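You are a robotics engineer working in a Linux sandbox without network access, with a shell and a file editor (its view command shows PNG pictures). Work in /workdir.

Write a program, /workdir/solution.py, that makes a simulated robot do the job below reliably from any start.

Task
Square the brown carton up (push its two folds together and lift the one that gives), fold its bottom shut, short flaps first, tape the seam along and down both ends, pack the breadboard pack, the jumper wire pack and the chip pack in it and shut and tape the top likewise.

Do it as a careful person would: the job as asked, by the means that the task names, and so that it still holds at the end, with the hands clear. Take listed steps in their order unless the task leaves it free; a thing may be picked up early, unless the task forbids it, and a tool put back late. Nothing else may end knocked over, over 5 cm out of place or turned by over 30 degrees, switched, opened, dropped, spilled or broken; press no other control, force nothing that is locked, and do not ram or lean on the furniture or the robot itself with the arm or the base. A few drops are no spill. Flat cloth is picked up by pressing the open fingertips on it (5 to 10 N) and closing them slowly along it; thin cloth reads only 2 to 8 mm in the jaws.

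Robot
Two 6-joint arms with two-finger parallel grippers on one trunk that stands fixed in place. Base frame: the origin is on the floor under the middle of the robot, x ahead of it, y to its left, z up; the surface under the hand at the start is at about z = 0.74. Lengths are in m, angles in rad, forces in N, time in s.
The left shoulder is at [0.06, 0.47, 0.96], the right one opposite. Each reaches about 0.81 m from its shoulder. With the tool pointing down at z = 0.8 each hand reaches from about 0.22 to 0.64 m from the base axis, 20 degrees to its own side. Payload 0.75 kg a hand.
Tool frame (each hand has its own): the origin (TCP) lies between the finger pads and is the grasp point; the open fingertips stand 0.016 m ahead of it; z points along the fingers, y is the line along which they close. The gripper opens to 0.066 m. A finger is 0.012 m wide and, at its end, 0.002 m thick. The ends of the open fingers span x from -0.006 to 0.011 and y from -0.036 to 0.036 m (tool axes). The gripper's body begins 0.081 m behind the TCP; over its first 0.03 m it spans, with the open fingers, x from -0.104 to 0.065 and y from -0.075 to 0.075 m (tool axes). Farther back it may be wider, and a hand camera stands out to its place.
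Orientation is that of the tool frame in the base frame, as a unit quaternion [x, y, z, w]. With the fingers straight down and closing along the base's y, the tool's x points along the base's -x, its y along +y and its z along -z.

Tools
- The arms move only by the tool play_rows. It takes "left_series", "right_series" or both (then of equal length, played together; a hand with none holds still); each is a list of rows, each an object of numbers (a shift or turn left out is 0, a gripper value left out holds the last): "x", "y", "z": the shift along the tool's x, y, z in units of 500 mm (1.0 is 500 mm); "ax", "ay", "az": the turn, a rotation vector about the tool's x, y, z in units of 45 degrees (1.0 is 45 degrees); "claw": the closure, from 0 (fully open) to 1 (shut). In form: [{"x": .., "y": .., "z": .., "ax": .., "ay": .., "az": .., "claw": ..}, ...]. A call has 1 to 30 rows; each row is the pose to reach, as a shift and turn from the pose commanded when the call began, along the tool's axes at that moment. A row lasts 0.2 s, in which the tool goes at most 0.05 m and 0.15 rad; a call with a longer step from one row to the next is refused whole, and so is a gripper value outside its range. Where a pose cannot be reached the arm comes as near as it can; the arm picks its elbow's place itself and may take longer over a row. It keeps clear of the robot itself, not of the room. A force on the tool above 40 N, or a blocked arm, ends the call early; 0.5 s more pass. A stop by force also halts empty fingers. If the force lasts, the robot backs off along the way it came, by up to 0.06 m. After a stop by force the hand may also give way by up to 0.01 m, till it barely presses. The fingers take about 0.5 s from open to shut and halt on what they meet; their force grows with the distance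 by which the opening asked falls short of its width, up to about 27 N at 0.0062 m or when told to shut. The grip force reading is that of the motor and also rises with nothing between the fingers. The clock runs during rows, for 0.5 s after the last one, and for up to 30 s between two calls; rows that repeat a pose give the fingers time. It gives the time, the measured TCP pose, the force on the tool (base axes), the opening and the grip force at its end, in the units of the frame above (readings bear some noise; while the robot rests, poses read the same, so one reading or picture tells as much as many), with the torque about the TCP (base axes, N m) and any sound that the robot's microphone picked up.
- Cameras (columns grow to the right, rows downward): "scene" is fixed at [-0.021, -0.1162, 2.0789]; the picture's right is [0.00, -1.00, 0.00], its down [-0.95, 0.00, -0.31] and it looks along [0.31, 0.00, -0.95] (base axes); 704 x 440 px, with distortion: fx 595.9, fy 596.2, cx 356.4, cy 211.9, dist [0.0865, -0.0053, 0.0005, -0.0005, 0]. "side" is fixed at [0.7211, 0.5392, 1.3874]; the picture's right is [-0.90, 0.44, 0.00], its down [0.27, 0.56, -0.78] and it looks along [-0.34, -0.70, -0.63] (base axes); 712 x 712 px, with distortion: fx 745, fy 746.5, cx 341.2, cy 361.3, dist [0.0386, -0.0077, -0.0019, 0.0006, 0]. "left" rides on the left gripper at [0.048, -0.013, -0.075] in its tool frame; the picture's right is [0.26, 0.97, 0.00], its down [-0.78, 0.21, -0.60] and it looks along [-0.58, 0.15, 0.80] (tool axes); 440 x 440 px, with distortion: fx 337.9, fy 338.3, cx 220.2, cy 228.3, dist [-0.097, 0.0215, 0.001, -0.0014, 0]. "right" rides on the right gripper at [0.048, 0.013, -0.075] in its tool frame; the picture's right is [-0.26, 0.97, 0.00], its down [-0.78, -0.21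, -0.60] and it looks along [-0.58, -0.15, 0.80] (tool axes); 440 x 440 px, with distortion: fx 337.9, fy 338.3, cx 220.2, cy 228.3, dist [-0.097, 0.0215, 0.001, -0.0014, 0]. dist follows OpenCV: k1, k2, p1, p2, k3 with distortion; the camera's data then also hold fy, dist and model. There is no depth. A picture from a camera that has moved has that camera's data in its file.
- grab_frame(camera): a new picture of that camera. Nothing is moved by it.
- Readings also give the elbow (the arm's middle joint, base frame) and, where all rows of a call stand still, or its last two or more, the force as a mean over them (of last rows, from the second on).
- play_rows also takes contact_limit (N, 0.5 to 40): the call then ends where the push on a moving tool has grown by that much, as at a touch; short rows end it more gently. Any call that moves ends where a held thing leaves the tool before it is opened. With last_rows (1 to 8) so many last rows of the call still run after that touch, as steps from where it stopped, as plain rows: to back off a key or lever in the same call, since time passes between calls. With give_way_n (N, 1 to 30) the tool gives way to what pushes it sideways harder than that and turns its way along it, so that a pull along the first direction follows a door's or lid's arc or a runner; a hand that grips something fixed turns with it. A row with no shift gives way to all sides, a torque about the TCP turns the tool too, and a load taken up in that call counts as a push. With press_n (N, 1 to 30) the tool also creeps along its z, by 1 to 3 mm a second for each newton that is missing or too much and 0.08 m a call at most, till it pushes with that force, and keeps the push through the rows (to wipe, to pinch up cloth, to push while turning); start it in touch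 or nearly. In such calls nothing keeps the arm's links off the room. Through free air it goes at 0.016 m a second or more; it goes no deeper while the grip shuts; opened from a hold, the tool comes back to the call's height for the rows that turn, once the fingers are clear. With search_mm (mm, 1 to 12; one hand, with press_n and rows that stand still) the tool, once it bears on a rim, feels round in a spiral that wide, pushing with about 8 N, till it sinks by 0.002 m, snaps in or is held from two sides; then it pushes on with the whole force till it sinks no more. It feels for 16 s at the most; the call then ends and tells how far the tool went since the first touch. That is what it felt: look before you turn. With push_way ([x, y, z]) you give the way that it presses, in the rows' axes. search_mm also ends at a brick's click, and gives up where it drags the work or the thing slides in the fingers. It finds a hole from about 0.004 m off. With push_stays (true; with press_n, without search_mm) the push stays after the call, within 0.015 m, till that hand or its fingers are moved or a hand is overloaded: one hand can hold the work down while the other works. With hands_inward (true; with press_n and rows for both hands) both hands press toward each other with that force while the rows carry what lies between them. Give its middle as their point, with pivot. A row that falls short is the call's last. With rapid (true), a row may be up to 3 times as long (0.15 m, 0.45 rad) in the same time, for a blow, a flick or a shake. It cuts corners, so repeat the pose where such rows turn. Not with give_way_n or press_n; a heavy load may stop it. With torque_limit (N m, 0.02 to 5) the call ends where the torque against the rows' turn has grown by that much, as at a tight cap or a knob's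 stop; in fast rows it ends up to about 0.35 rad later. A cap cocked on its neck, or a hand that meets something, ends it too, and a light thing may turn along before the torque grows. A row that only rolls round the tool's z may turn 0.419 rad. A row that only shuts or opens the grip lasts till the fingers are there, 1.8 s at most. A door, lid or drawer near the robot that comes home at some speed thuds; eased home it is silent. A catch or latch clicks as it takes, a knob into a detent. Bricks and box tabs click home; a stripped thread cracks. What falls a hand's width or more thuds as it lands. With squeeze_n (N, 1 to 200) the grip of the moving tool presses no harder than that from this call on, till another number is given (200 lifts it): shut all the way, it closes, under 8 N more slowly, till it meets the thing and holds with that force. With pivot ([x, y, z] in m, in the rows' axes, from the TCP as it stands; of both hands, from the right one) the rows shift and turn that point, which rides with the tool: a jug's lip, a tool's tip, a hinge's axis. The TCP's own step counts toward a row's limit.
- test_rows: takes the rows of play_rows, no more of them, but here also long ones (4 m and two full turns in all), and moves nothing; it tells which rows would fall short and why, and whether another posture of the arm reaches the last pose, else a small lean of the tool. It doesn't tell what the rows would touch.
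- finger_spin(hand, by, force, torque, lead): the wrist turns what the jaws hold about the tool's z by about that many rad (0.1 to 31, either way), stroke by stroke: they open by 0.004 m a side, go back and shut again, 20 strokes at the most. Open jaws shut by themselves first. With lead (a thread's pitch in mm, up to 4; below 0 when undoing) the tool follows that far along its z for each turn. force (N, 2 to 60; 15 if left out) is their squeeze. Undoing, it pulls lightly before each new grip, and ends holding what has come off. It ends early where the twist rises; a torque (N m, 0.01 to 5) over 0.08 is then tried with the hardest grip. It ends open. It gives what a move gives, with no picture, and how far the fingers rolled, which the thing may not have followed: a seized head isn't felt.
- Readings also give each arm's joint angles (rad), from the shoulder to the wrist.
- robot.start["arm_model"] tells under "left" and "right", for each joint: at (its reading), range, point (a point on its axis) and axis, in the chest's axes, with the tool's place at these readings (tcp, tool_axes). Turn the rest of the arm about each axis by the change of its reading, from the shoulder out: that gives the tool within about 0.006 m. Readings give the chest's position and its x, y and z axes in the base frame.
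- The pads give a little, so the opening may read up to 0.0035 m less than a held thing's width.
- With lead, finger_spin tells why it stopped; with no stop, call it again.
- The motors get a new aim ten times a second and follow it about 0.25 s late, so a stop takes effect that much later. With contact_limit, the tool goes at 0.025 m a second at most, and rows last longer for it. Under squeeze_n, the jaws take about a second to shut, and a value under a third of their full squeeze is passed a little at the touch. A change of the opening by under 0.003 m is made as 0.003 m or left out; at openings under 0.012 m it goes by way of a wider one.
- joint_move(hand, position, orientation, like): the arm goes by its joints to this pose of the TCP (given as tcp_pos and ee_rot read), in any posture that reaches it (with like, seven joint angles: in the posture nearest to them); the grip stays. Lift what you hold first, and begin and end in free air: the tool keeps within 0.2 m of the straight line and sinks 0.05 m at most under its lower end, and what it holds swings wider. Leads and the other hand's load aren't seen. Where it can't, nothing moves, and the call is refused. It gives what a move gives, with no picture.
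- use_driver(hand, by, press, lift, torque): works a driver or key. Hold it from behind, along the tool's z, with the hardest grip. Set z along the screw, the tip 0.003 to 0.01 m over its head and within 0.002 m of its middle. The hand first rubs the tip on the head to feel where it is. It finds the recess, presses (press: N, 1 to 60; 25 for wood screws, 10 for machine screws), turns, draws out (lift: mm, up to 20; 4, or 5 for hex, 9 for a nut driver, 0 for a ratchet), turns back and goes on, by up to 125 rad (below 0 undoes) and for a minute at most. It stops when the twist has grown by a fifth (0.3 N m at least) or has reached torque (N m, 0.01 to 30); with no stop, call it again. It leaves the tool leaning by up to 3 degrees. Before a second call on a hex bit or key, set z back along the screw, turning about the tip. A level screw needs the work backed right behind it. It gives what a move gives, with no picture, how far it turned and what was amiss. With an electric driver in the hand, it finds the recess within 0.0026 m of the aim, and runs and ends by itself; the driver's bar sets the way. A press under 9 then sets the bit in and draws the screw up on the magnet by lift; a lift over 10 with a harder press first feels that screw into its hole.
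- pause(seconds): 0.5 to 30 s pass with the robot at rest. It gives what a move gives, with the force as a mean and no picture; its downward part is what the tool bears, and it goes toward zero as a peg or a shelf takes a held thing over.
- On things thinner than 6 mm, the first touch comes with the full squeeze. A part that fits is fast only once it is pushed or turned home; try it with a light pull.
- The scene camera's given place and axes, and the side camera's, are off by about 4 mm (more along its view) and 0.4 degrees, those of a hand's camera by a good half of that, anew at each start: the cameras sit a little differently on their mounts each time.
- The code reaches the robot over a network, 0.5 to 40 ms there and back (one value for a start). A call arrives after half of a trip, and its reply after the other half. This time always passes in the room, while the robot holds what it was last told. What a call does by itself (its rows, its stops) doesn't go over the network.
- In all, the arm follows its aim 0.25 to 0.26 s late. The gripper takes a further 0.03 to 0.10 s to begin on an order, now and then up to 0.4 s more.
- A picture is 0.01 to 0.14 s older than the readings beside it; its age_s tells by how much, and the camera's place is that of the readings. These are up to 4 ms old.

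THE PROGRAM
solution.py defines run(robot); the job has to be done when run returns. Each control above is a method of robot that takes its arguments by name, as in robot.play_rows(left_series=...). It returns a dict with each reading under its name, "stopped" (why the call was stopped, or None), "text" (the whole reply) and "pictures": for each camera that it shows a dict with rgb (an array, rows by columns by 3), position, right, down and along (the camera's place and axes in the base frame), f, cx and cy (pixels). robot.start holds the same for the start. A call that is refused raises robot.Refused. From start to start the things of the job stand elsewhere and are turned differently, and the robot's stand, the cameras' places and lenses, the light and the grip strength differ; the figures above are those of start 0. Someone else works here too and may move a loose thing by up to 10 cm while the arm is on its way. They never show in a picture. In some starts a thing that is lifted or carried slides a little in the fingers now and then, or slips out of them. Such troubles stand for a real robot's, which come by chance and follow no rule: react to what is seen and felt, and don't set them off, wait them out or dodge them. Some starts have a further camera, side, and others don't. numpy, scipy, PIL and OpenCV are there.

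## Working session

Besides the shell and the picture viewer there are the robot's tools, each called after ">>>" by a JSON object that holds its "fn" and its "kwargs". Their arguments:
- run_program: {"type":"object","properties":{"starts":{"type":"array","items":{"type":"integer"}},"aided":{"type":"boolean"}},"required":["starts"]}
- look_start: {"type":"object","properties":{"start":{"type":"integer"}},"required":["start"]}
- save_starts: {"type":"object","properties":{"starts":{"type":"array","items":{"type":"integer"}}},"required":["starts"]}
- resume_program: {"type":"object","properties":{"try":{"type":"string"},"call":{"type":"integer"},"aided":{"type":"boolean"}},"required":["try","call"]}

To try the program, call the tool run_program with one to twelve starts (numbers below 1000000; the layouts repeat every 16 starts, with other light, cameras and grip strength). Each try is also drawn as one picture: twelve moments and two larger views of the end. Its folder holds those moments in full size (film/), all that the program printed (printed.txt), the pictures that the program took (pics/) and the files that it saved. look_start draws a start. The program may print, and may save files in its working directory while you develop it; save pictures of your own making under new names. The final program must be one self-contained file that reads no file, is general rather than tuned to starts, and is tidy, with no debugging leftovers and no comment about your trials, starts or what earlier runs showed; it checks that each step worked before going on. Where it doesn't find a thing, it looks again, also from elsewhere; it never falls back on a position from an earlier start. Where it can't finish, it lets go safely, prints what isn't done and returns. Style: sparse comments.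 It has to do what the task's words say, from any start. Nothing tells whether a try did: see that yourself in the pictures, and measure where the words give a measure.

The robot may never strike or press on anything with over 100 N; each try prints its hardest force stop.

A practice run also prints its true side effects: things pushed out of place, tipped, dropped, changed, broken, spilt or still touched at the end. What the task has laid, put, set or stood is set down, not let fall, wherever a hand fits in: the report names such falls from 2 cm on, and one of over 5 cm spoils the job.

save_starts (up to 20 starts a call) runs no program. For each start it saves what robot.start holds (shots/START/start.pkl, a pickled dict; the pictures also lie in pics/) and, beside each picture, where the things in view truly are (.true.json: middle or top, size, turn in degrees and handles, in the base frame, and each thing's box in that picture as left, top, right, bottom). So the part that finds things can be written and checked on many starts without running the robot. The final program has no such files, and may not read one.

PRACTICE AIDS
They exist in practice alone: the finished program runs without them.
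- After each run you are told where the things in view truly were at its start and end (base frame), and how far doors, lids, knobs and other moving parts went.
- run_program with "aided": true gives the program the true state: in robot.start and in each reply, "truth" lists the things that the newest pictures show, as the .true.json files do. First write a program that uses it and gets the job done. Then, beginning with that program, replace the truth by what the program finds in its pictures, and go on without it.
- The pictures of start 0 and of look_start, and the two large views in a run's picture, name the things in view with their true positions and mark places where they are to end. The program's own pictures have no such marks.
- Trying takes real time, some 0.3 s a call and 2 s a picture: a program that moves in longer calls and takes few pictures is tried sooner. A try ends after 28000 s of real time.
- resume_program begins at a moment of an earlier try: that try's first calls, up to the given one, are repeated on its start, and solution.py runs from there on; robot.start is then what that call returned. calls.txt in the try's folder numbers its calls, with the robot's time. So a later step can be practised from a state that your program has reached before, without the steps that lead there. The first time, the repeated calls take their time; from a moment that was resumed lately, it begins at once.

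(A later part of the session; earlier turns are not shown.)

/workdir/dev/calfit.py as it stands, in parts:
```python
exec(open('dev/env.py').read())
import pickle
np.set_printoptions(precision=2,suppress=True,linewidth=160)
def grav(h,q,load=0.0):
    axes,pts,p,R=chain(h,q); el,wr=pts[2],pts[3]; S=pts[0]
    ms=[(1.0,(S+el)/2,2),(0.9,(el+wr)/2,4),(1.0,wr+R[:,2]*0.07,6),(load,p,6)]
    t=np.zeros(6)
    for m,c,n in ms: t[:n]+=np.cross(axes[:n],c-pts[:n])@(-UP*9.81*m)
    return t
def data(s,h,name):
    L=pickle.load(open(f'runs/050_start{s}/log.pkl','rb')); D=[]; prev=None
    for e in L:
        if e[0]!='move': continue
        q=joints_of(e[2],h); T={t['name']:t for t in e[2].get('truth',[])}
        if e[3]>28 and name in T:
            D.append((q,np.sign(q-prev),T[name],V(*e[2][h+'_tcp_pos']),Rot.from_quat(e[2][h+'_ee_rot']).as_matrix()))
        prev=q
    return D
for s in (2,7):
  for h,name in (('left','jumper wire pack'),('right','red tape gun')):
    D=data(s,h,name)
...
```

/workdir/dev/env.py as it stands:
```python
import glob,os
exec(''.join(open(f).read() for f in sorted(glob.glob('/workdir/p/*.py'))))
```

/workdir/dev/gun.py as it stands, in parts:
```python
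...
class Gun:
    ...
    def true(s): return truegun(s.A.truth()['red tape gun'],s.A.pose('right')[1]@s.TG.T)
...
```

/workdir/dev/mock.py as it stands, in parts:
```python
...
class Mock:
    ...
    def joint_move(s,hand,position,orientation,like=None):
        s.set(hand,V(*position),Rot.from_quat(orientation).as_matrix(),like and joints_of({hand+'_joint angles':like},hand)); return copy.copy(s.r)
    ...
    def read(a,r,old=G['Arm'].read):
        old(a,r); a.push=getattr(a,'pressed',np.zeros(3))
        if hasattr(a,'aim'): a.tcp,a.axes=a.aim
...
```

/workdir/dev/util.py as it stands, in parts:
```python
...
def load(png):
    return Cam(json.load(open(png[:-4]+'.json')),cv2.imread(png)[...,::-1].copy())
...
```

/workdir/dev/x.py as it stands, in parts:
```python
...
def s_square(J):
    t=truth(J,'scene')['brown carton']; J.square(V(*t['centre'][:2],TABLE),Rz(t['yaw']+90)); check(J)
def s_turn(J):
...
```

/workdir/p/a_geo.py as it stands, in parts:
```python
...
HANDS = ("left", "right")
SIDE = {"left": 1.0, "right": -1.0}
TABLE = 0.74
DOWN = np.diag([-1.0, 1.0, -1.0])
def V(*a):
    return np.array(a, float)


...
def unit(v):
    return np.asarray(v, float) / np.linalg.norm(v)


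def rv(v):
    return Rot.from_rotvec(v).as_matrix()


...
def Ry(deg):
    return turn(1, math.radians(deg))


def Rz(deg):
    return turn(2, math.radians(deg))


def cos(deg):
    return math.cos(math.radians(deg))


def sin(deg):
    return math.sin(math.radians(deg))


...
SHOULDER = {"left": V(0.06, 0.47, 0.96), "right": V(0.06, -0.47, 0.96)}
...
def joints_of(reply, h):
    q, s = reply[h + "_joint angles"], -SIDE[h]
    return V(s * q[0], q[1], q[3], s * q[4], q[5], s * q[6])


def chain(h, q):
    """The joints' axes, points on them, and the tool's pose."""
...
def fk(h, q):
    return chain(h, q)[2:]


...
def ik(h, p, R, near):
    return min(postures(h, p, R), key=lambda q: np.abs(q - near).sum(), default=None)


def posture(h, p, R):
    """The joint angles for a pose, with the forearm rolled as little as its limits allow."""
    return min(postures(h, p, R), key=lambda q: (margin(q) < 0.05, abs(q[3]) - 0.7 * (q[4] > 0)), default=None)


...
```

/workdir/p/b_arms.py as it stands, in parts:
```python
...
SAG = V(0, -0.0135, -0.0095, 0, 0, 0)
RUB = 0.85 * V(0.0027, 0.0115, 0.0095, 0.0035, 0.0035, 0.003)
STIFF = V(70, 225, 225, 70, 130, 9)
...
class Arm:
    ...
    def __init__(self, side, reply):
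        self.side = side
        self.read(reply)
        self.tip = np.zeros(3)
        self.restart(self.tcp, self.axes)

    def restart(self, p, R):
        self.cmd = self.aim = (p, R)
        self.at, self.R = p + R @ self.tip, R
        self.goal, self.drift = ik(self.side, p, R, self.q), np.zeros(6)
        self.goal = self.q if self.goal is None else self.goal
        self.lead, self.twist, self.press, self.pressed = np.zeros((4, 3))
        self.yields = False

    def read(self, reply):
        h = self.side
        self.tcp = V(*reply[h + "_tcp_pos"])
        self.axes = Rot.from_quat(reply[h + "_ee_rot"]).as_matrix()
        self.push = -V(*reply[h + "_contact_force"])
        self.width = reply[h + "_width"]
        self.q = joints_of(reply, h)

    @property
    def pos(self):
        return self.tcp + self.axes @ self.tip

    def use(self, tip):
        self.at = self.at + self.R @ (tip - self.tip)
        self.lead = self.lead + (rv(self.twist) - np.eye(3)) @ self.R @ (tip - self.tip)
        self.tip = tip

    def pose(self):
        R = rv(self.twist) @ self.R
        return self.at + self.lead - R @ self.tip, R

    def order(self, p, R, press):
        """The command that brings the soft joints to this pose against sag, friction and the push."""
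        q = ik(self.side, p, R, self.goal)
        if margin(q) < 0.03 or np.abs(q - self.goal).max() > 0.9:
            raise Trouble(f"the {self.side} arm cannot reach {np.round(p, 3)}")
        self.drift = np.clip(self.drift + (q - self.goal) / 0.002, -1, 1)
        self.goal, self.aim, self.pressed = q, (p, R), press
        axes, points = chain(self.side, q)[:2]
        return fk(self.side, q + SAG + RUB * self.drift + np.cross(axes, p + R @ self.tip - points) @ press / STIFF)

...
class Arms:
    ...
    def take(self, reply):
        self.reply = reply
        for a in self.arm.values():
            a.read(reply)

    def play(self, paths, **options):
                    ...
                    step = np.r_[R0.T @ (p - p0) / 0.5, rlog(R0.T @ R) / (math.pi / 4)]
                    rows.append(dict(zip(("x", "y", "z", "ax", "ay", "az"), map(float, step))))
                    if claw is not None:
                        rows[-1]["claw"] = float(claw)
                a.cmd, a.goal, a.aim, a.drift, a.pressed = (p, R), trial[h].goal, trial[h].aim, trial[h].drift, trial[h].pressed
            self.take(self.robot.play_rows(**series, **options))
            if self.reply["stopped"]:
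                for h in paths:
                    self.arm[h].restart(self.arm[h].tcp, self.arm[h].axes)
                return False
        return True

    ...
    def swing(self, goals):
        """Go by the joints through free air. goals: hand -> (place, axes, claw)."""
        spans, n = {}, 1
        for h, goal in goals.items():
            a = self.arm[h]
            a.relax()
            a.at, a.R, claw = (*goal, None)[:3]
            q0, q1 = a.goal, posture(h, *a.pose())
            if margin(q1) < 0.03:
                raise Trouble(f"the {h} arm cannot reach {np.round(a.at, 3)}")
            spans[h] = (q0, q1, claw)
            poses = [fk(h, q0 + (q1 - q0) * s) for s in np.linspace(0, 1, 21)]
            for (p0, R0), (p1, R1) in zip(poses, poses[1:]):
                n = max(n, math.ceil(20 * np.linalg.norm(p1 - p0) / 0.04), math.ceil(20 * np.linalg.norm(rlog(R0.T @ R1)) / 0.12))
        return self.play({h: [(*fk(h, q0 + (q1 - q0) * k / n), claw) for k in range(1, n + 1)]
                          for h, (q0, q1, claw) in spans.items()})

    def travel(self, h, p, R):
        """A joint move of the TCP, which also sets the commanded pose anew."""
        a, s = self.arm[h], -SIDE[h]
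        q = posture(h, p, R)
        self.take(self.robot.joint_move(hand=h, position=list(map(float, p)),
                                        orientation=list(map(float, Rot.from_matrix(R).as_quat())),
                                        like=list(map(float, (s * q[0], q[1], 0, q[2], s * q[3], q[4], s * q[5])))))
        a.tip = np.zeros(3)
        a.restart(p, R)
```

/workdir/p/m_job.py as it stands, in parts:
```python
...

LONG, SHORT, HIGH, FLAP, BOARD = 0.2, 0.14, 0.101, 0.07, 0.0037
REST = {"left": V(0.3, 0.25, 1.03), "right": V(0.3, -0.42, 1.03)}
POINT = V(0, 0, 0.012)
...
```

View /workdir/v/m.png

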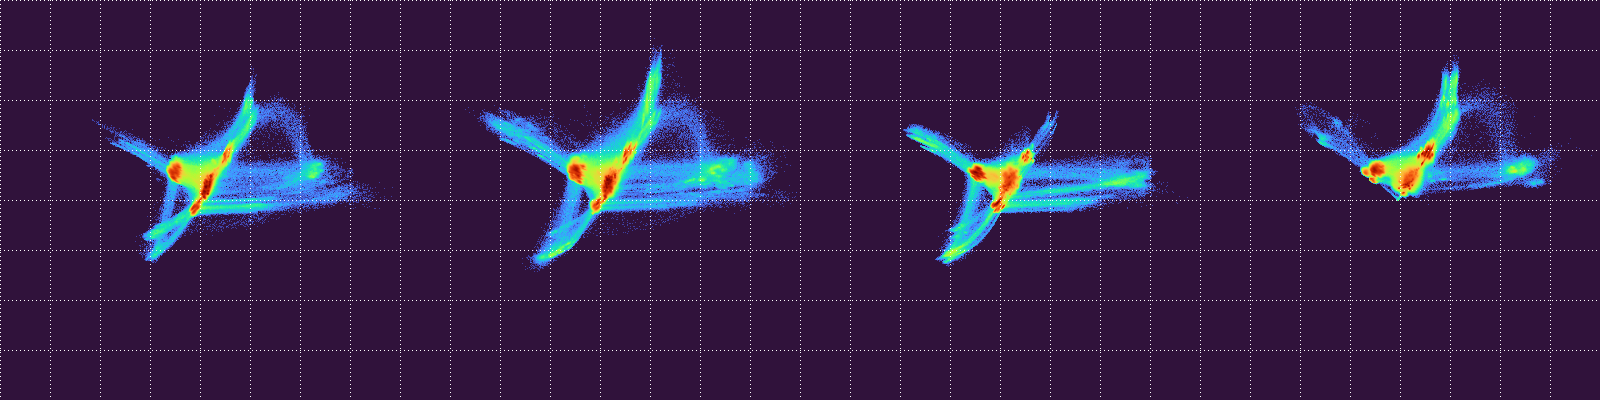

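```bash
cd /workdir; cat > p/c_eye.py <<'E'


# Seeing: things are told by their tint (log red/green, log blue/green) and placed by their outline against the table

TINT = {"table": V(-0.24, -0.28), "card": V(0.27, -0.45), "roll": V(0.45, -0.9),
        "red": V(0.8, -0.25), "blue": V(-0.4, 0.35), "green": V(-0.7, -0.6)}
RANGE = {"table": ((-0.42, -0.45), (-0.1, -0.12)), "card": ((0.17, -0.7), (0.42, -0.33)), "roll": ((0.33, -2), (0.75, -0.74)),
         "red": ((0.7, -0.6), (3, 0.2)), "blue": ((-2, 0.24), (-0.2, 2)), "green": ((-3, -2), (-0.55, -0.42))}
CUBE = np.array([[a, b, c] for a in (-0.5, 0.5) for b in (-0.5, 0.5) for c in (-0.5, 0.5)])


def grown(mask, n):
    return cv2.dilate(mask.astype(np.uint8), cv2.getStructuringElement(cv2.MORPH_ELLIPSE, (2 * n + 1, 2 * n + 1))) > 0


class View:
    def __init__(self, picture):
        self.p = V(*picture["position"])
        self.R = Rot.from_matrix(np.column_stack([picture[k] for k in ("right", "down", "along")])).as_matrix()
        self.f = picture["f"]
        self.K = np.array([[self.f, 0, picture["cx"]], [0, picture.get("fy", self.f), picture["cy"]], [0, 0, 1]])
        self.dist = V(*picture.get("dist", [0] * 5))
        self.rgb = cv2.GaussianBlur(np.asarray(picture["rgb"], np.float32), (0, 0), 0.7) + 4
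        self.tint = np.log(self.rgb[..., ::2] / self.rgb[..., 1:2])
        table = self.mask("table")
        if table.mean() > 0.03:
            self.tint -= np.median(self.tint[table], 0) - TINT["table"]

    def moved(self, R, shift):
        """The same picture, with the camera turned about its middle and shifted."""
        view = copy.copy(self)
        view.R, view.p = R @ self.R, self.p + shift
        return view

    def mask(self, kind):
        low, high = RANGE[kind]
        return ndimage.binary_opening(((self.tint > low) & (self.tint < high)).all(-1), np.ones((2, 2)))

    def ideal(self, pixels):
        """Pixels as directions (x, y, 1) in the camera's axes."""
        if not len(pixels):
            return np.zeros((0, 2))
        return cv2.undistortPoints(np.asarray(pixels, float).reshape(-1, 1, 2), self.K, self.dist).reshape(-1, 2)

    def flat(self, points):
        local = (points - self.p) @ self.R
        return local[..., :2] / np.maximum(local[..., 2:], 0.02)

    def pixels(self, points):
        xy = self.flat(points)
        r2 = np.minimum((xy ** 2).sum(-1, keepdims=True), 1.5)
        return xy * (1 + self.dist[0] * r2 + self.dist[1] * r2 ** 2) * np.diag(self.K)[:2] + self.K[:2, 2]

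    def at_height(self, xy, z):
        rays = np.c_[xy, np.ones(len(xy))] @ self.R.T
        return self.p + rays * ((z - self.p[2]) / np.minimum(rays[:, 2:], -0.01))

    def outline(self, kind, reach=2):
        way = TINT[kind] - TINT["table"]
        level = (self.tint - TINT["table"]) @ way / (way @ way) - 0.5
        both = grown(self.mask(kind), reach) & grown(self.mask("table"), 2)
        found = []
        for dx, dy in ((1, 0), (0, 1)):
            ahead = np.roll(level, (-dy, -dx), (0, 1))
            y, x = np.nonzero((both & (level * ahead < 0))[:-1, :-1])
            part = level[y, x] / (level[y, x] - ahead[y, x])
            found.append(np.c_[x + dx * part, y + dy * part])
        return self.ideal(np.vstack(found))

    def gaps(self, outline, parts):
        """How far, in pixels, each point of an outline lies outside a model made of convex parts."""
        gaps = np.full(len(outline), 9.0)
        for corners in self.flat(parts):
            hull = corners[cv2.convexHull(corners.astype(np.float32), returnPoints=False)[:, 0]]
            sides = np.roll(hull, -1, 0) - hull
            normals = sides[:, ::-1] * (1, -1) / (np.hypot(*sides.T)[:, None] + 1e-12)
            gaps = np.minimum(gaps, (normals @ outline.T - (normals * hull).sum(1)[:, None]).max(0))
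        return gaps * self.f


def block(middle, axes, size):
    return middle + CUBE * size @ axes.T


def solve(errors, start, doubt, scales=(8, 3, 1)):
    """A robust fit. errors(x) gives pixels; doubt is how far each value may be from its start."""
    x = np.zeros(len(start))
    for scale in scales:
        def costs(x):
            e = errors(start + x * doubt) / scale
            return np.r_[np.sign(e) * np.sqrt(np.log1p(e * e)) * 0.5, x]
        x = least_squares(costs, x + 1, method="lm", max_nfev=12 * (len(x) + 1)).x if False else gauss(costs, x)
    return start + x * doubt
E
python3 - <<'E'
s=open('/workdir/p/c_eye.py').read()
i=s.index('def solve(')
s=s[:i]+'''def solve(errors, start, doubt, scales=(12, 6, 3, 2, 1, 1, 1)):
    """A robust fit. errors(x) gives pixels; doubt is how far each value may be from its start."""
    x, ones = np.zeros(len(start)), np.eye(len(start))
    for scale in scales:
        e = errors(start + x * doubt)
        slopes = np.array([errors(start + (x + 0.002 * one) * doubt) - e for one in ones]) / 0.002
        step = np.zeros(len(x))
        for _ in range(4):
            weighed = slopes * 0.2 / (scale ** 2 + (e + step @ slopes) ** 2)
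            step = -np.linalg.solve(weighed @ slopes.T + ones, weighed @ e + x)
        x += step
    return start + x * doubt


# The things

LONG, SHORT, HIGH, FLAP, BOARD = 0.2, 0.14, 0.101, 0.07, 0.0037
SLOT = 0.004


def carton(middle, axes, shear=90, bottom=(0, 0, 0, 0), top=(0, 0, 0, 0)):
    """Its twelve panels. axes: from bottom to top, along the long walls, from the front wall to the back one.
    Flap angles go front, right, back, left."""
    slant = SHORT * V(0, -cos(shear), sin(shear)) / 2
    corners = [Y * LONG / 2 - slant, -Y * LONG / 2 - slant, -Y * LONG / 2 + slant, Y * LONG / 2 + slant]
    parts = []
    for k in range(4):
        side = corners[(k + 1) % 4] - corners[k]
        width, along = np.linalg.norm(side), unit(side)
        out = V(0, -along[2], along[1])
        centre = corners[k] + side / 2 + out * BOARD / 2
        parts.append(block(centre, np.array([X, along, out]).T, (HIGH, width, BOARD)))
        for end, angle in ((-X, bottom[k]), (X, top[k])):
            way, face = end * cos(angle) - out * sin(angle), out * cos(angle) + end * sin(angle)
            hinge = centre + end * (HIGH / 2 - BOARD * (k % 2))
            parts.append(block(hinge + way * FLAP / 2, np.array([way, along, face]).T, (FLAP, width - 2 * SLOT, BOARD)))
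    return middle + np.array(parts) @ axes.T


def lying(x, y, yaw, shear, **flaps):
    """The carton on its front wall, whose middle is at x, y."""
    W = Rz(yaw)
    return carton(V(x, y, TABLE + BOARD) + W @ V(0, -cos(shear), sin(shear)) * SHORT / 2, W, shear, **flaps)
'''
open('/workdir/p/c_eye.py','w').write(s)
s=open('/workdir/p/m_job.py').read().replace('LONG, SHORT, HIGH, FLAP, BOARD = 0.2, 0.14, 0.101, 0.07, 0.0037\n','')
open('/workdir/p/m_job.py','w').write('\n\n'+s)
E
cat > dev/calv.py <<'E'
exec(open('dev/env.py').read())
import pickle,time,sys
np.set_printoptions(precision=2,suppress=True,linewidth=160)
exec(open('dev/calfit.py').read().split("for s in (2,7)")[0].split("precision=2,suppress=True,linewidth=160)")[1])
def check(s,h,off):
    name='jumper wire pack' if h=='left' else 'red tape gun'
    D=data(s,h,name); TG0=DOWN if h=='left' else Ry(-38)@DOWN
    def res(x):
        r=[]
        for q,sg,t,p0,R0 in D:
            p,R=fk(h,q+off); p=p+p0-fk(h,q)[0]; c=p+R@x[:3]; G=R@rv(x[3:6])@TG0.T; y=math.radians(t['yaw'])
            r.append(np.r_[(c-t['centre'])*1000,(math.degrees(math.acos(np.clip(G[2,2],-1,1)))-t['tilt']),np.degrees(G[1,0]*math.cos(y)-G[0,0]*math.sin(y))])
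        return np.array(r)
    f=least_squares(lambda x:res(x).ravel(),np.zeros(6)); r=res(f.x)
    print('  ',h,'off',np.degrees(off),'mean',r.mean(0),'rms',np.sqrt((r**2).mean(0)),'obj',f.x[:3]*1000)
def draw(v,pts,parts):
    im=np.clip(v.rgb[...,::-1],0,255).astype(np.uint8).copy(); g=v.gaps(pts,parts)
    px=v.pixels(v.p+np.c_[pts,np.ones(len(pts))]@v.R.T)
    for c in v.pixels(parts): cv2.polylines(im,[cv2.convexHull(np.round(c*16).astype(np.int32))],True,(255,255,0),1,cv2.LINE_AA,4)
    for p,e in zip(px,g): cv2.circle(im,tuple(np.round(p).astype(int)),1,(0,255,0) if abs(e)<1 else (0,0,255) if e>0 else (255,0,255),-1)
    return im
for s in (2,7):
    L=pickle.load(open(f'runs/050_start{s}/log.pkl','rb'))
    P=[e for e in L if e[0]=='pic' and e[2] in HANDS]+[[e for e in L if e[0]=='pic' and e[2]=='scene'][0]]
    t=[t for t in P[-1][5] if t['name']=='brown carton'][0]
    c0=V(*t['centre'][:2],t['yaw']+90); hull=lying(*c0,2).reshape(1,-1,3)
    S=[]
    for e in P:
        v=View(e[4]); o=v.outline('card'); w=(v.at_height(o,TABLE)-V(*c0[:2],0))@Rz(c0[2]); o=o[(abs(w[:,0])<0.18)&(abs(w[:,1]+0.07)<0.23)]
        S.append((e[2],v,o[::max(1,len(o)//200)],joints_of(e[3],e[2]) if e[2] in HANDS else None))
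    def views(x):
        for h,v,o,q in S:
            if h in HANDS:
                k=3+12*HANDS.index(h); (p0,R0),(p1,R1)=fk(h,q),fk(h,q+x[k:k+6]); D=R1@R0.T
                yield v.moved(rv(R1@x[k+6:k+9])@D,p1+D@(v.p-p0)+R1@x[k+9:k+12]-v.p),o
            else: yield v.moved(rv(x[27:30]),x[30:33]),o
    def errs(x,coarse=False):
        global SLOT
        SLOT=x[33]
        m=lying(*x[:3],x[34]); m=m.reshape(1,-1,3) if coarse else m
        return np.concatenate([v.gaps(o,m) for v,o in views(x)])
    arm=np.r_[0.025,0.02,0.025,0.06,0.06,0.06,[0.004]*3,[0.002]*3]
    doubt=np.r_[0.02,0.02,3,arm,arm,[0.007]*3,[0.004]*3,0.002,0.5]; x0=np.r_[c0+V(0.008,-0.008,1),np.zeros(30),0.004,2]
    t0=time.time(); x=solve(errs,x0,doubt,(30,20,12,6,3,2,1,1,1)); e=errs(x)
    print(s,'t',time.time()-t0,'carton',(x[:3]-c0)*(1000,1000,1),'slot',x[33]*1000,x[34],'inl',(abs(e)<1).mean(),np.median(abs(e)),'mounts',x[9:15]*1000,x[21:27]*1000,'scene',x[27:33]*1000)
    for k,h in enumerate(HANDS): check(s,h,x[3+12*k:9+12*k])
    ims=[draw(v,o,lying(*x[:3],x[34]))[:440,-570:][:,:440] for v,o in views(x)]; ims.append(ims[0]*0)
    cv2.imwrite(f'v/c{s}.png',np.vstack([np.hstack(ims[i:i+4]) for i in (0,4,8)]))
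E
python3 dev/calv.py
```

```text
2 t 1.0832650661468506 carton [-3.44 -6.78 -0.58] slot 3.8852851882281096 2.0032120606955544 inl 0.8218390804597702 0.3679506991934056 mounts [ 0.72 -4.26 -0.19  2.38 -0.05  0.29] [-0.46  2.89  0.23 -0.95 -2.45  1.06] scene [-7.71  2.88 -9.11  0.88 -3.09 -6.76]
   left off [ 1.55 -0.38  0.21 -7.32 -1.59 -1.92] mean [-0.37 -4.46  3.11 -0.16 -0.03] rms [2.51 4.8  3.62 0.74 0.61] obj [0.58 2.85 4.16]
   right off [-0.65  0.7  -0.26  0.01  2.07 -2.61] mean [-0.53 -0.24 -0.24  0.09  0.  ] rms [1.17 1.27 1.36 0.4  0.29] obj [-28.35  19.08  24.01]
7 t 1.0273001194000244 carton [ 1.15 -1.89  0.28] slot 3.8823300895765414 2.391103781041308 inl 0.9259615384615385 0.25413843157624566 mounts [ 1.27  4.07 -0.38  2.04  1.69  0.09] [ 2.19 -0.07  0.23 -2.43 -1.98 -3.33] scene [ 2.06 -7.11  7.58  4.11 -1.04 -9.65]
   left off [-0.07  0.79 -1.51  0.83  3.71  0.67] mean [-6.02 -2.08  1.43 -0.12  0.01] rms [6.3  2.96 2.93 0.59 0.28] obj [3.56 1.88 7.71]
   right off [ 0.61 -0.27  0.9  -0.88 -1.63 -0.38] mean [ 0.23  0.09 -0.39 -0.11  0.  ] rms [1.31 0.69 0.69 0.33 0.39] obj [-42.11  16.07  24.89]
```

View /workdir/v/c2.png

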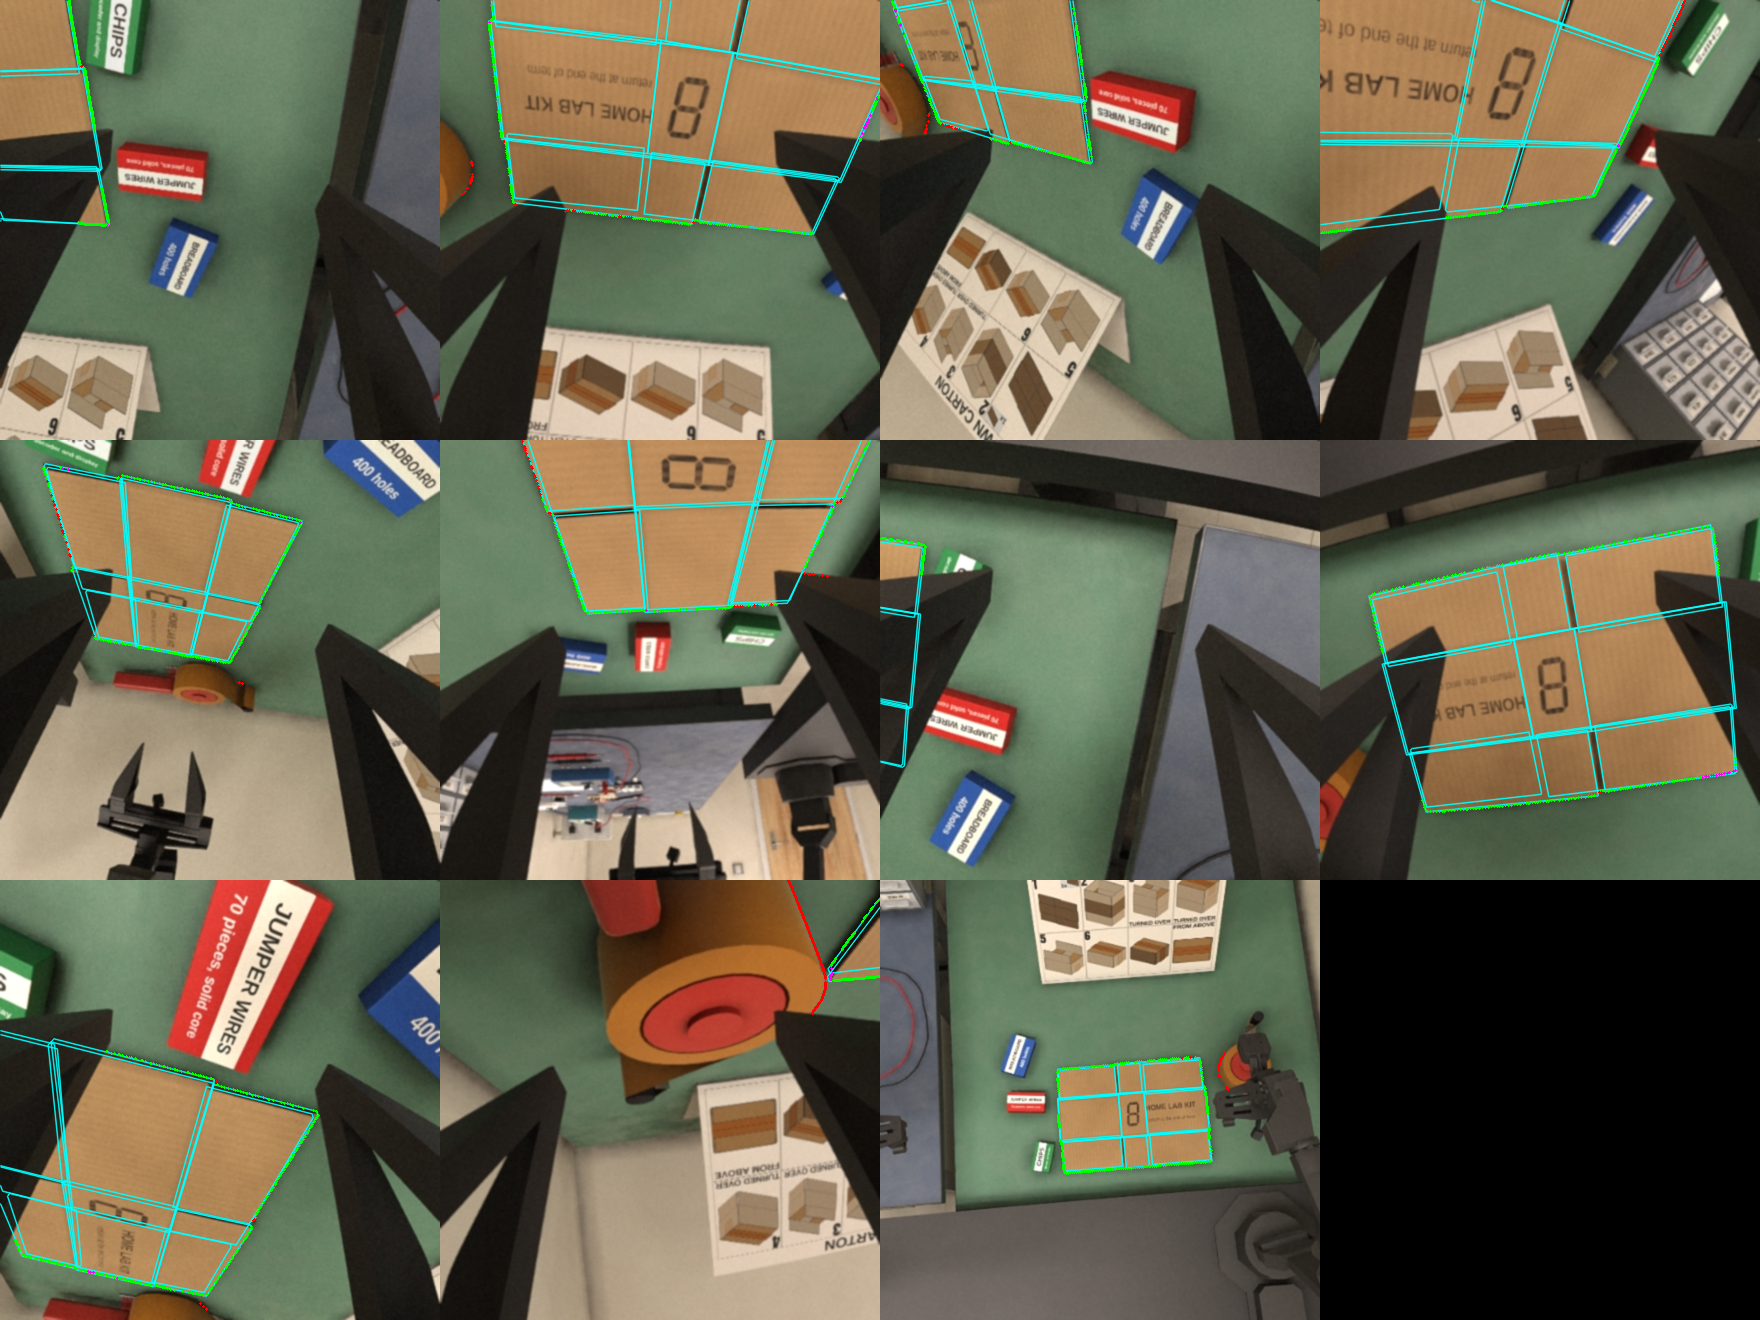

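```bash
cd /workdir; cat > dev/calfit2.py <<'E'
exec(open('dev/calfit.py').read().split("for s in (2,7)")[0])
for s in (2,7):
  for h,name in (('left','jumper wire pack'),('right','red tape gun')):
    D=data(s,h,name); TG0=DOWN if h=='left' else Ry(-38)@DOWN
    for mode in ('off','base','basetilt','len','slip'):
        def res(x,raw=False):
            r=[]
            for k,(q,sg,t,p0,R0) in enumerate(D):
                dq=x[6:12]+x[20:26]*grav(h,q,0.45 if h=='right' else 0.03)/10*(mode!='off')
                ax,pt,p,R=chain(h,q+dq); pn,Rn=fk(h,q); p=p+p0-pn
                if mode in('base','basetilt'): p=p+x[12:15]/5
                if mode=='basetilt': B=rv(np.r_[x[15:17],0]); p=SHOULDER[h]+B@(p-SHOULDER[h]); R=B@R
                if mode=='len': p=p+unit(pt[2]-pt[1])*x[17]/5+unit(pt[3]-pt[2])*x[18]/5
                o=x[:6]+(x[26:32]*(k>=6)*(mode=='slip'))*V(.1,.1,.1,1,1,1)
                c=p+R@o[:3]; G=R@rv(o[3:6])@TG0.T; y=math.radians(t['yaw'])
                r.append(np.r_[(c-t['centre'])*1000,(math.degrees(math.acos(np.clip(G[2,2],-1,1)))-t['tilt']),np.degrees(G[1,0]*math.cos(y)-G[0,0]*math.sin(y))])
            return np.array(r) if raw else np.r_[np.ravel(r)/0.4,x[6:12]/0.05,x[12:20]/0.05,x[20:26]/0.03,x[26:]/0.05]
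        f=least_squares(res,np.zeros(32),loss='soft_l1'); r=res(f.x,True); x=f.x
        print(s,h,mode,'rms',np.sqrt((r**2).mean(0)),'off',np.degrees(x[6:11]),'base',x[12:15]*200,np.degrees(x[15:17]),'len',x[17:19]*200,'slip',x[26:29]*100)
    if h=='left' and s==7: print(r.T.round(1))
E
python3 dev/calfit2.py; python3 - <<'E'
import pickle
S=pickle.load(open('/workdir/shots/2/start.pkl','rb')); print(S['arm_model']['left'])
E
```

```text
2 left off rms [1.32 1.08 1.23 1.04 0.63] off [ 2.16 -0.54  0.56 -6.72 -0.97] base [0. 0. 0.] [0. 0.] len [0. 0.] slip [0. 0. 0.]
2 left base rms [0.4  0.4  0.63 0.82 0.59] off [ 2.34  0.13 -0.37 -6.93 -1.5 ] base [-6.83  5.08  2.  ] [-0.  0.] len [-0. -0.] slip [0. 0. 0.]
2 left basetilt rms [0.38 0.39 0.36 0.76 0.61] off [ 2.39  0.08 -0.31 -6.85 -1.52] base [-6.85  4.56  2.61] [-0.34  0.39] len [-0.  0.] slip [0. 0. 0.]
2 left len rms [0.49 0.9  0.65 0.77 0.6 ] off [ 2.32 -0.37  1.2  -7.31 -1.5 ] base [0. 0. 0.] [ 0. -0.] len [-2.18 -4.36] slip [0. 0. 0.]
2 left slip rms [1.3  1.   0.92 0.54 0.24] off [ 2.32 -1.31  1.56 -7.28 -1.19] base [-0. -0. -0.] [-0.  0.] len [-0. -0.] slip [ 0.71  0.16 -0.12]
2 right off rms [0.65 0.97 1.29 0.35 0.26] off [-0.45  0.83 -0.87  0.11  2.19] base [0. 0. 0.] [0. 0.] len [0. 0.] slip [0. 0. 0.]
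2 right base rms [0.34 0.28 0.37 0.34 0.28] off [ 0.1  -0.26  0.36 -0.03  2.04] base [ 7.82  0.02 -1.11] [ 0. -0.] len [-0. -0.] slip [0. 0. 0.]
2 right basetilt rms [0.33 0.25 0.37 0.34 0.29] off [ 0.08 -0.07  0.52 -0.02  1.95] base [ 8.5   0.48 -1.01] [ 0.31 -0.46] len [-0. -0.] slip [0. 0. 0.]
2 right len rms [0.49 0.83 0.49 0.4  0.27] off [-0.29 -0.56 -0.94  0.11  1.84] base [-0. -0. -0.] [ 0. -0.] len [1.93 4.91] slip [0. 0. 0.]
2 right slip rms [0.52 0.9  0.55 0.38 0.26] off [-0.38  0.82 -2.64  0.18  2.01] base [ 0.  0. -0.] [0. 0.] len [-0.  0.] slip [0.56 0.34 0.46]
7 left off rms [1.21 1.91 1.31 0.62 0.44] off [ 0.98  0.85 -1.54 -0.05  3.42] base [0. 0. 0.] [0. 0.] len [0. 0.] slip [0. 0. 0.]
7 left base rms [0.59 0.76 0.83 0.31 0.28] off [ 0.03  0.05 -0.47  0.17  3.97] base [12.19 -0.51 -1.64] [0. 0.] len [ 0. -0.] slip [0. 0. 0.]
7 left basetilt rms [0.58 0.7  0.79 0.32 0.29] off [ 0.06 -1.   -0.35  0.18  4.07] base [12.51 -0.71 -1.1 ] [0.47 1.03] len [-0.  0.] slip [0. 0. 0.]
7 left len rms [0.94 1.5  0.86 0.44 0.34] off [ 0.79  2.21 -2.37  0.52  3.96] base [ 0. -0. -0.] [-0.  0.] len [4.43 1.05] slip [0. 0. 0.]
7 left slip rms [1.17 1.81 0.97 0.47 0.36] off [ 0.77  1.85 -2.85  0.63  3.6 ] base [ 0. -0.  0.] [-0. -0.] len [ 0. -0.] slip [-0.09 -0.28  0.36]
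[[-1.1  0.3 -1.4 -1.8  0.  -1.3 -2.1  0.1  1.2 -0.2 -0.1  0.5 -0.9  0.3  0.4 -1.5 -2.7 -0.1 -1.6  0.5 -1.1  0.8]
 [-2.9 -3.2 -0.1  2.6 -0.2  0.7  0.3 -2.1 -2.3 -3.3 -2.6  1.  -1.7  2.1 -1.5  0.4  0.4  0.2  1.6  1.9  0.9  1.2]
 [ 0.5 -0.7  0.9 -2.5  0.4 -0.1  0.9 -0.6  0.  -2.2 -0.3 -0.2  1.1  0.6 -0.8 -1.2 -0.6 -0.5  0.1  0.8  0.1  1.3]
 [-0.5  0.9 -0.3  0.2  0.1 -0.3  0.8 -0.   0.9 -0.5  0.4 -0.1  0.3  0.1 -0.7 -0.3 -0.   0.  -0.   0.7  0.6  0. ]
 [ 0.3 -0.1 -0.  -0.1  0.2 -0.2  0.9  0.2  0.4  0.1 -0.  -0.4 -0.3  0.2  0.2 -0.1 -0.3 -0.8  0.5 -0.5 -0.3 -0.1]]
7 right off rms [0.55 0.4  0.59 0.31 0.29] off [ 0.57 -0.43  0.53 -1.   -1.22] base [0. 0. 0.] [0. 0.] len [0. 0.] slip [0. 0. 0.]
7 right base rms [0.4  0.24 0.24 0.3  0.26] off [ 0.27 -0.21  0.52 -1.   -1.03] base [-2.63  1.32 -1.04] [-0. -0.] len [-0.  0.] slip [0. 0. 0.]
7 right basetilt rms [0.4  0.25 0.22 0.29 0.27] off [ 0.27 -0.2   0.54 -1.01 -1.05] base [-2.33  1.36 -1.24] [-0.02 -0.17] len [0. 0.] slip [0. 0. 0.]
7 right len rms [0.46 0.34 0.29 0.29 0.28] off [ 0.51  0.06  0.91 -1.05 -1.06] base [-0. -0. -0.] [0. 0.] len [-0.74 -1.72] slip [0. 0. 0.]
7 right slip rms [0.36 0.39 0.3  0.28 0.28] off [ 0.55 -0.38  1.71 -1.02 -1.1 ] base [-0. -0. -0.] [ 0. -0.] len [ 0. -0.] slip [ 0.59 -0.03  0.15]
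{'at': [0.97285, 0.5976, 0.0, 0.89553, 0.00105, 1.66592, 0.96691], 'range': [[-3.05433, 3.05433], [-1.81514, 1.22173], [0.0, 0.0], [0.03491, 3.10669], [-3.05433, 3.05433], [-1.8326, 2.19911], [-3.05433, 3.05433]], 'point': [[0.06, 0.47, -0.048], [0.06, 0.47, 0.0], [0.06, 0.47, 0.0], [0.1827, 0.2898, 0.2145], [0.295, 0.125, 0.23], [0.3511, 0.0426, 0.2378], [0.35, 0.0441, 0.133]], 'axis': [[0.0, 0.0, -1.0], [0.8265, 0.5629, 0.0], [0.0, 0.0, 0.0], [0.8265, 0.5629, 0.0], [-0.5612, 0.824, -0.0775], [0.8265, 0.5629, -0.001], [0.0107, -0.0139, 0.9998]], 'slides': [False, False, False, False, False, False, False], 'tcp': [0.349, 0.0454, 0.038], 'tool_axes': [[-0.9999, 0.0052, 0.01], [0.0054, 0.9999, 0.0138], [-0.0099, 0.0139, -0.9999]]}
```

```bash
cd /workdir; cat > dev/t.py <<'E'
exec(open('dev/env.py').read())
import pickle
np.set_printoptions(precision=1,suppress=True,linewidth=160)
F={(2,'left'):([2.34,.13,-.37,-6.93,-1.5],[-6.83,5.08,2]),(2,'right'):([.1,-.26,.36,-.03,2.04],[7.82,.02,-1.11]),(7,'left'):([.03,.05,-.47,.17,3.97],[12.19,-.51,-1.64]),(7,'right'):([.27,-.21,.52,-1,-1.03],[-2.63,1.32,-1.04])}
for (s,h),(o,b) in F.items():
    S=pickle.load(open(f'shots/{s}/start.pkl','rb')); o=np.radians(o+[0])
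    for q in (joints_of(S,h),posture(h,V(0.4,0.47*SIDE[h],0.85),DOWN),posture(h,V(0.4,0.15*SIDE[h],0.8),DOWN),V(0,-0.96*0,1.0,0,1.57-0.4,0)):
        print((fk(h,q+o)[0]-fk(h,q)[0])*1000+b,end=' ')
    print()
E
python3 dev/t.py
```

```text
[-5.3 -2.2  4.3] [1.8 1.4 3.6] [-0.8 -0.6  3.6] [-3.7  2.7  9.1] 
[ 0.6 -5.1 -1.2] [-1.3  0.5 -0.9] [ 1.  -5.4 -0.4] [ 2.4  0.7 -7.4] 
[ 7.1 11.   1. ] [1.5 0.1 0.3] [4.7 7.5 0.4] [ 4.   0.3 -9.9] 
[-0.9  0.5 -2.3] [-2.2  0.3 -1.8] [-1.6  1.4 -1.5] [-1.5  0.4 -0.1] 
```

```bash
cd /workdir; python3 - <<'E'
s=open('dev/calv.py').read()
s=s.replace("p,R=fk(h,q+off); p=p+p0-fk(h,q)[0];","p,R=fk(h,q+off); p=p+p0-fk(h,q)[0]+base;").replace("def check(s,h,off):","def check(s,h,off,base):")
s=s.replace("D=R1@R0.T\n","D=R1@R0.T; p1=p1+base(h,x)\n").replace("    def views(x):","    def base(h,x):\n        k=HANDS.index(h); q=posture(h,V(0.4,0.47*SIDE[h],0.85),DOWN); return x[35+3*k:38+3*k]+fk(h,q)[0]-fk(h,q+x[3+12*k:9+12*k])[0]\n    def views(x):")
s=s.replace("0.002,0.5];","0.002,0.5,[0.003]*6];").replace("0.004,2]","0.004,2,np.zeros(6)]").replace("x[3+12*k:9+12*k])\n    ims","x[3+12*k:9+12*k],base(h,x))\n    ims").replace("arm=np.r_[0.025,0.02,0.025,","arm=np.r_[0.02,0.007,0.01,").replace("x[30:33]*1000","")
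s=s.replace("x[27:33]*1000)","x[27:33]*1000,'base',x[35:]*1000)")
open('dev/calv.py','w').write(s)
E
python3 dev/calv.py
```

```text
2 t 1.7236127853393555 carton [-1.81 -0.4   0.11] slot 3.784908385979911 2.2930188046368873 inl 0.8808429118773946 0.33690018549776135 mounts [-0.42 -3.02 -0.17  2.1  -0.15 -1.19] [ 0.93  6.2   0.26 -1.76 -1.48 -0.58] scene [-5.34  1.99  0.03  1.24 -2.12 -6.71] base [ 1.22 -1.94 -0.56 -1.3   2.64 -3.85]
   left off [ 2.21 -0.55 -0.08 -7.44 -1.39 -2.  ] mean [-1.91  0.02 -0.48  0.05 -0.02] rms [2.26 0.91 1.27 0.72 0.64] obj [-0.19 -0.08  7.47]
   right off [ 0.27 -0.37  0.21  0.11  2.13 -2.41] mean [-0.28  0.11 -0.38  0.03  0.  ] rms [1.23 1.07 0.66 0.35 0.26] obj [-27.03  15.19  21.41]
7 t 1.6892502307891846 carton [ 2.57 -1.16 -0.32] slot 3.7993173622936913 2.1892886500970725 inl 0.9350961538461539 0.22942243150320846 mounts [ 1.66  4.65 -0.27  1.43  1.5  -0.58] [ 2.37 -0.76  0.37 -2.13 -2.55 -4.33] scene [ 3.5  -8.45  1.01  4.49 -0.87 -9.97] base [-0.84 -0.91  0.26 -1.48  1.47 -4.06]
   left off [-0.16 -0.03 -0.54  0.72  3.8   1.25] mean [-2.26 -1.98  1.27 -0.12  0.01] rms [2.54 2.27 2.04 0.49 0.28] obj [5.2  1.6  6.91]
   right off [-0.04 -0.07  0.09 -1.   -1.06 -0.22] mean [-0.06  0.07 -0.39 -0.09  0.  ] rms [1.15 0.75 0.53 0.3  0.26] obj [-43.05  15.18  24.9 ]
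```

```bash
cd /workdir
python3 - <<'E'
s=open('p/b_arms.py').read()
s=s.replace('''        self.side = side
        self.read(reply)
        self.tip = np.zeros(3)
        self.restart(self.tcp, self.axes)

    def restart(self, p, R):
        self.cmd = self.aim = (p, R)
        self.at, self.R = p + R @ self.tip, R
        self.goal, self.drift = ik(self.side, p, R, self.q), np.zeros(6)
        self.goal = self.q if self.goal is None else self.goal
        self.lead, self.twist, self.press, self.pressed = np.zeros((4, 3))
        self.yields = False

    def read(self, reply):
        h = self.side
        self.tcp = V(*reply[h + "_tcp_pos"])
        self.axes = Rot.from_quat(reply[h + "_ee_rot"]).as_matrix()
        self.push = -V(*reply[h + "_contact_force"])
        self.width = reply[h + "_width"]
        self.q = joints_of(reply, h)
''','''        self.side = side
        self.offsets, self.base, self.tip = np.zeros(6), np.zeros(3), np.zeros(3)
        self.read(reply)
        self.restart(self.q)

    def restart(self, q):
        self.goal, self.drift = q, np.zeros(6)
        self.cmd, self.aim = fk(self.side, q - self.offsets), self.fk(q)
        self.at, self.R = self.aim[0] + self.aim[1] @ self.tip, self.aim[1]
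        self.lead, self.twist, self.press, self.pressed = np.zeros((4, 3))
        self.yields = False

    def read(self, reply):
        h = self.side
        told = joints_of(reply, h)
        self.q = told + self.offsets
        self.tcp, self.axes = self.fk(self.q)
        self.tcp = self.tcp + reply[h + "_tcp_pos"] - fk(h, told)[0]
        self.push = -V(*reply[h + "_contact_force"])
        self.width = reply[h + "_width"]

    def fk(self, q):
        p, R = fk(self.side, q)
        return p + self.base, R

    def posture(self, p, R):
        return posture(self.side, p - self.base, R)

    def margin(self, q):
        return -9.0 if q is None else min(margin(q), margin(q - self.offsets))
''')
s=s.replace('''        q = ik(self.side, p, R, self.goal)
        if margin(q) < 0.03''','''        q = ik(self.side, p - self.base, R, self.goal)
        if self.margin(q) < 0.03''')
s=s.replace('''        return fk(self.side, q + SAG + RUB * self.drift + np.cross(axes, p + R @ self.tip - points) @ press / STIFF)''',
'''        bend = np.cross(axes, p - self.base + R @ self.tip - points) @ press / STIFF
        return fk(self.side, q - self.offsets + SAG + RUB * self.drift + bend)''')
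s=s.replace("self.arm[h].restart(self.arm[h].tcp, self.arm[h].axes)","self.arm[h].restart(self.arm[h].q)")
s=s.replace('''a.goal, posture(h, *a.pose())
            if margin(q1)''','''a.goal, a.posture(*a.pose())
            if a.margin(q1)''').replace("[(*fk(h, q0 + (q1 - q0) * k / n), claw)","[(*self.arm[h].fk(q0 + (q1 - q0) * k / n), claw)")
i=s.index("        q = posture(h, p, R)\n        self.take")
s=s[:i]+'''        q = a.posture(p, R) - a.offsets
        p, R = fk(h, q)
        self.take(self.robot.joint_move(hand=h, position=list(map(float, p)),
                                        orientation=list(map(float, Rot.from_matrix(R).as_quat())),
                                        like=list(map(float, (s * q[0], q[1], 0, q[2], s * q[3], q[4], s * q[5])))))
        a.tip = np.zeros(3)
        a.restart(q + a.offsets)
'''
open('p/b_arms.py','w').write(s)
s=open('p/c_eye.py').read()
s=s.replace('''    def outline(self, kind, reach=2):''','''    def plan(self, kind, z):
        """The mask of this kind on the grid, as if all lay at the height z."""
        pixels = self.pixels(np.dstack([GRID, np.full(GRID.shape[:2], z)])).astype(np.float32)
        return cv2.remap(self.mask(kind).astype(np.uint8), pixels, None, cv2.INTER_NEAREST) > 0

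    def outline(self, kind, reach=2):''')
s=s.replace('''

def grown(''','''CELL = 0.002
GRID = np.dstack(np.meshgrid(np.arange(0.12, 0.78, CELL), np.arange(-0.7, 0.3, CELL), indexing="ij"))


def grown(''')
s+='''

PACKS = {"breadboard pack": ("blue", V(0.092, 0.057, 0.02)), "jumper wire pack": ("red", V(0.086, 0.044, 0.026)),
         "chip pack": ("green", V(0.064, 0.042, 0.024))}
GP = V(0.033, 0.0075, 0.055, 0.005, 0.053, -0.0935, -0.0175, 0.12, 0.023, 0.029, 0.023)


def gun(x, y, yaw):
    """The lying tape gun's roll and handle."""
    ring = [V(GP[0] + GP[2] * cos(a), GP[1] + GP[2] * sin(a), z) for a in range(0, 360, 10) for z in GP[3:5]]
    handle = block(V(GP[5], GP[6], GP[9]), np.eye(3), (GP[7], GP[8], GP[10]))
    return {kind: V(x, y, TABLE) + np.array([part]) @ Rz(yaw).T for kind, part in (("roll", ring), ("red", handle))}
'''
open('p/c_eye.py','w').write(s)
E
cat > dev/t.py <<'E'
exec(open('dev/env.py').read())
import pickle,json
np.set_printoptions(precision=1,suppress=True,linewidth=160)
exec("def draw"+open('dev/calv.py').read().split("def draw")[1].split("for s in")[0])
D=[]; ims=[]
for n in range(16):
  S=pickle.load(open(f'shots/{n}/start.pkl','rb')); T={}
  for f in glob.glob(f'shots/{n}/pics/*.true.json'): T.update({t['name']:t for t in json.load(open(f))['things']})
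  for cam in ('scene','side'):
    v=View(S['pictures'][cam]); t=T['brown carton']; M=[('card',lying(*t['centre'][:2],t['yaw']+90,2.2))]
    for k,(kind,size) in PACKS.items():
        if k in T: M.append((kind,block(V(*T[k]['centre']),Rz(T[k]['yaw']),size)[None]))
    O=[v.outline(k) for k,m in M]; O=[o[abs(v.gaps(o,m))<12] for o,(k,m) in zip(O,M)]
    def errs(x):
        w=v.moved(rv(x[:3]),x[3:6]); return np.concatenate([w.gaps(o,m) for o,(k,m) in zip(O,M)])
    x=solve(errs,np.zeros(6),np.r_[[0.007]*3,[0.004]*3]); w=v.moved(rv(x[:3]),x[3:6])
    print(n,cam,x*1000,[f'{k} {np.median(w.gaps(o,m)):.2f}' for o,(k,m) in zip(O,M) if len(o)]) if n<4 else 0
    g=T.get('red tape gun')
    if g:
        g=(*g['centre'][:2],g['yaw']); O={k:w.outline(k) for k in ('roll','red')}; O={k:o[abs(w.gaps(o,gun(*g)[k]))<8] for k,o in O.items()}; D.append((w,g,O))
def errs(x):
    GP[:]=x; return np.concatenate([w.gaps(O[k],m) for w,g,O in D for k,m in gun(*g).items()])
x=solve(errs,GP.copy(),np.full(11,0.005)); print(x*1000,np.median(abs(errs(x))))
for w,g,O in D[:8]:
    m=gun(*g); c=w.pixels(V(*g[:2],0.77)).astype(int); im=np.maximum(draw(w,O['roll'],m['roll']),draw(w,O['red'],m['red']))
    ims.append(cv2.resize(cv2.getRectSubPix(im,(200,200),tuple(map(float,c))),(400,400),interpolation=cv2.INTER_CUBIC))
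cv2.imwrite('v/m.png',np.vstack([np.hstack(ims[:4]),np.hstack(ims[4:])]))
E
python3 dev/t.py
```

```text
0 scene [-0.6  1.1  3.7 -1.5 -1.6 -3.8] ['card 0.38', 'blue 0.23', 'red 0.19', 'green 0.26']
0 side [-1.6  1.2 -7.2 -2.6 -2.6 -6.9] ['card 0.32', 'blue -0.03', 'red 0.12', 'green -0.14']
1 scene [ 4.4  5.9 -3.2 -0.  -3.6 -8.6] ['card 0.38', 'blue -0.10', 'red 0.87', 'green -0.18']
1 side [ 0.3 -3.9 -4.5  2.2 -0.8  7.1] ['card 0.72', 'blue -0.27', 'red -0.03', 'green -1.00']
2 scene [-4.   0.9 -0.9  1.5 -2.4 -5.1] ['card 0.28', 'blue 0.12', 'red 0.46', 'green -0.49']
2 side [-2.4  4.5 -2.   8.8 -4.8 -5.4] ['card 0.27', 'red 0.19', 'green -0.37']
3 scene [ 4.9 -5.2  3.   4.5 -2.1 -9.8] ['card 0.45', 'blue 0.16', 'red 0.34', 'green -2.33']
3 side [ 1.4 -1.3  0.7 -3.3 -2.8 -2.4] ['card 0.31', 'blue -0.01', 'red -0.06', 'green -1.25']
[ 36.7  11.3  53.9   4.9  54.3 -87.6 -14.5 128.2  21.8  29.6  29.3] 0.3922714797170812
```

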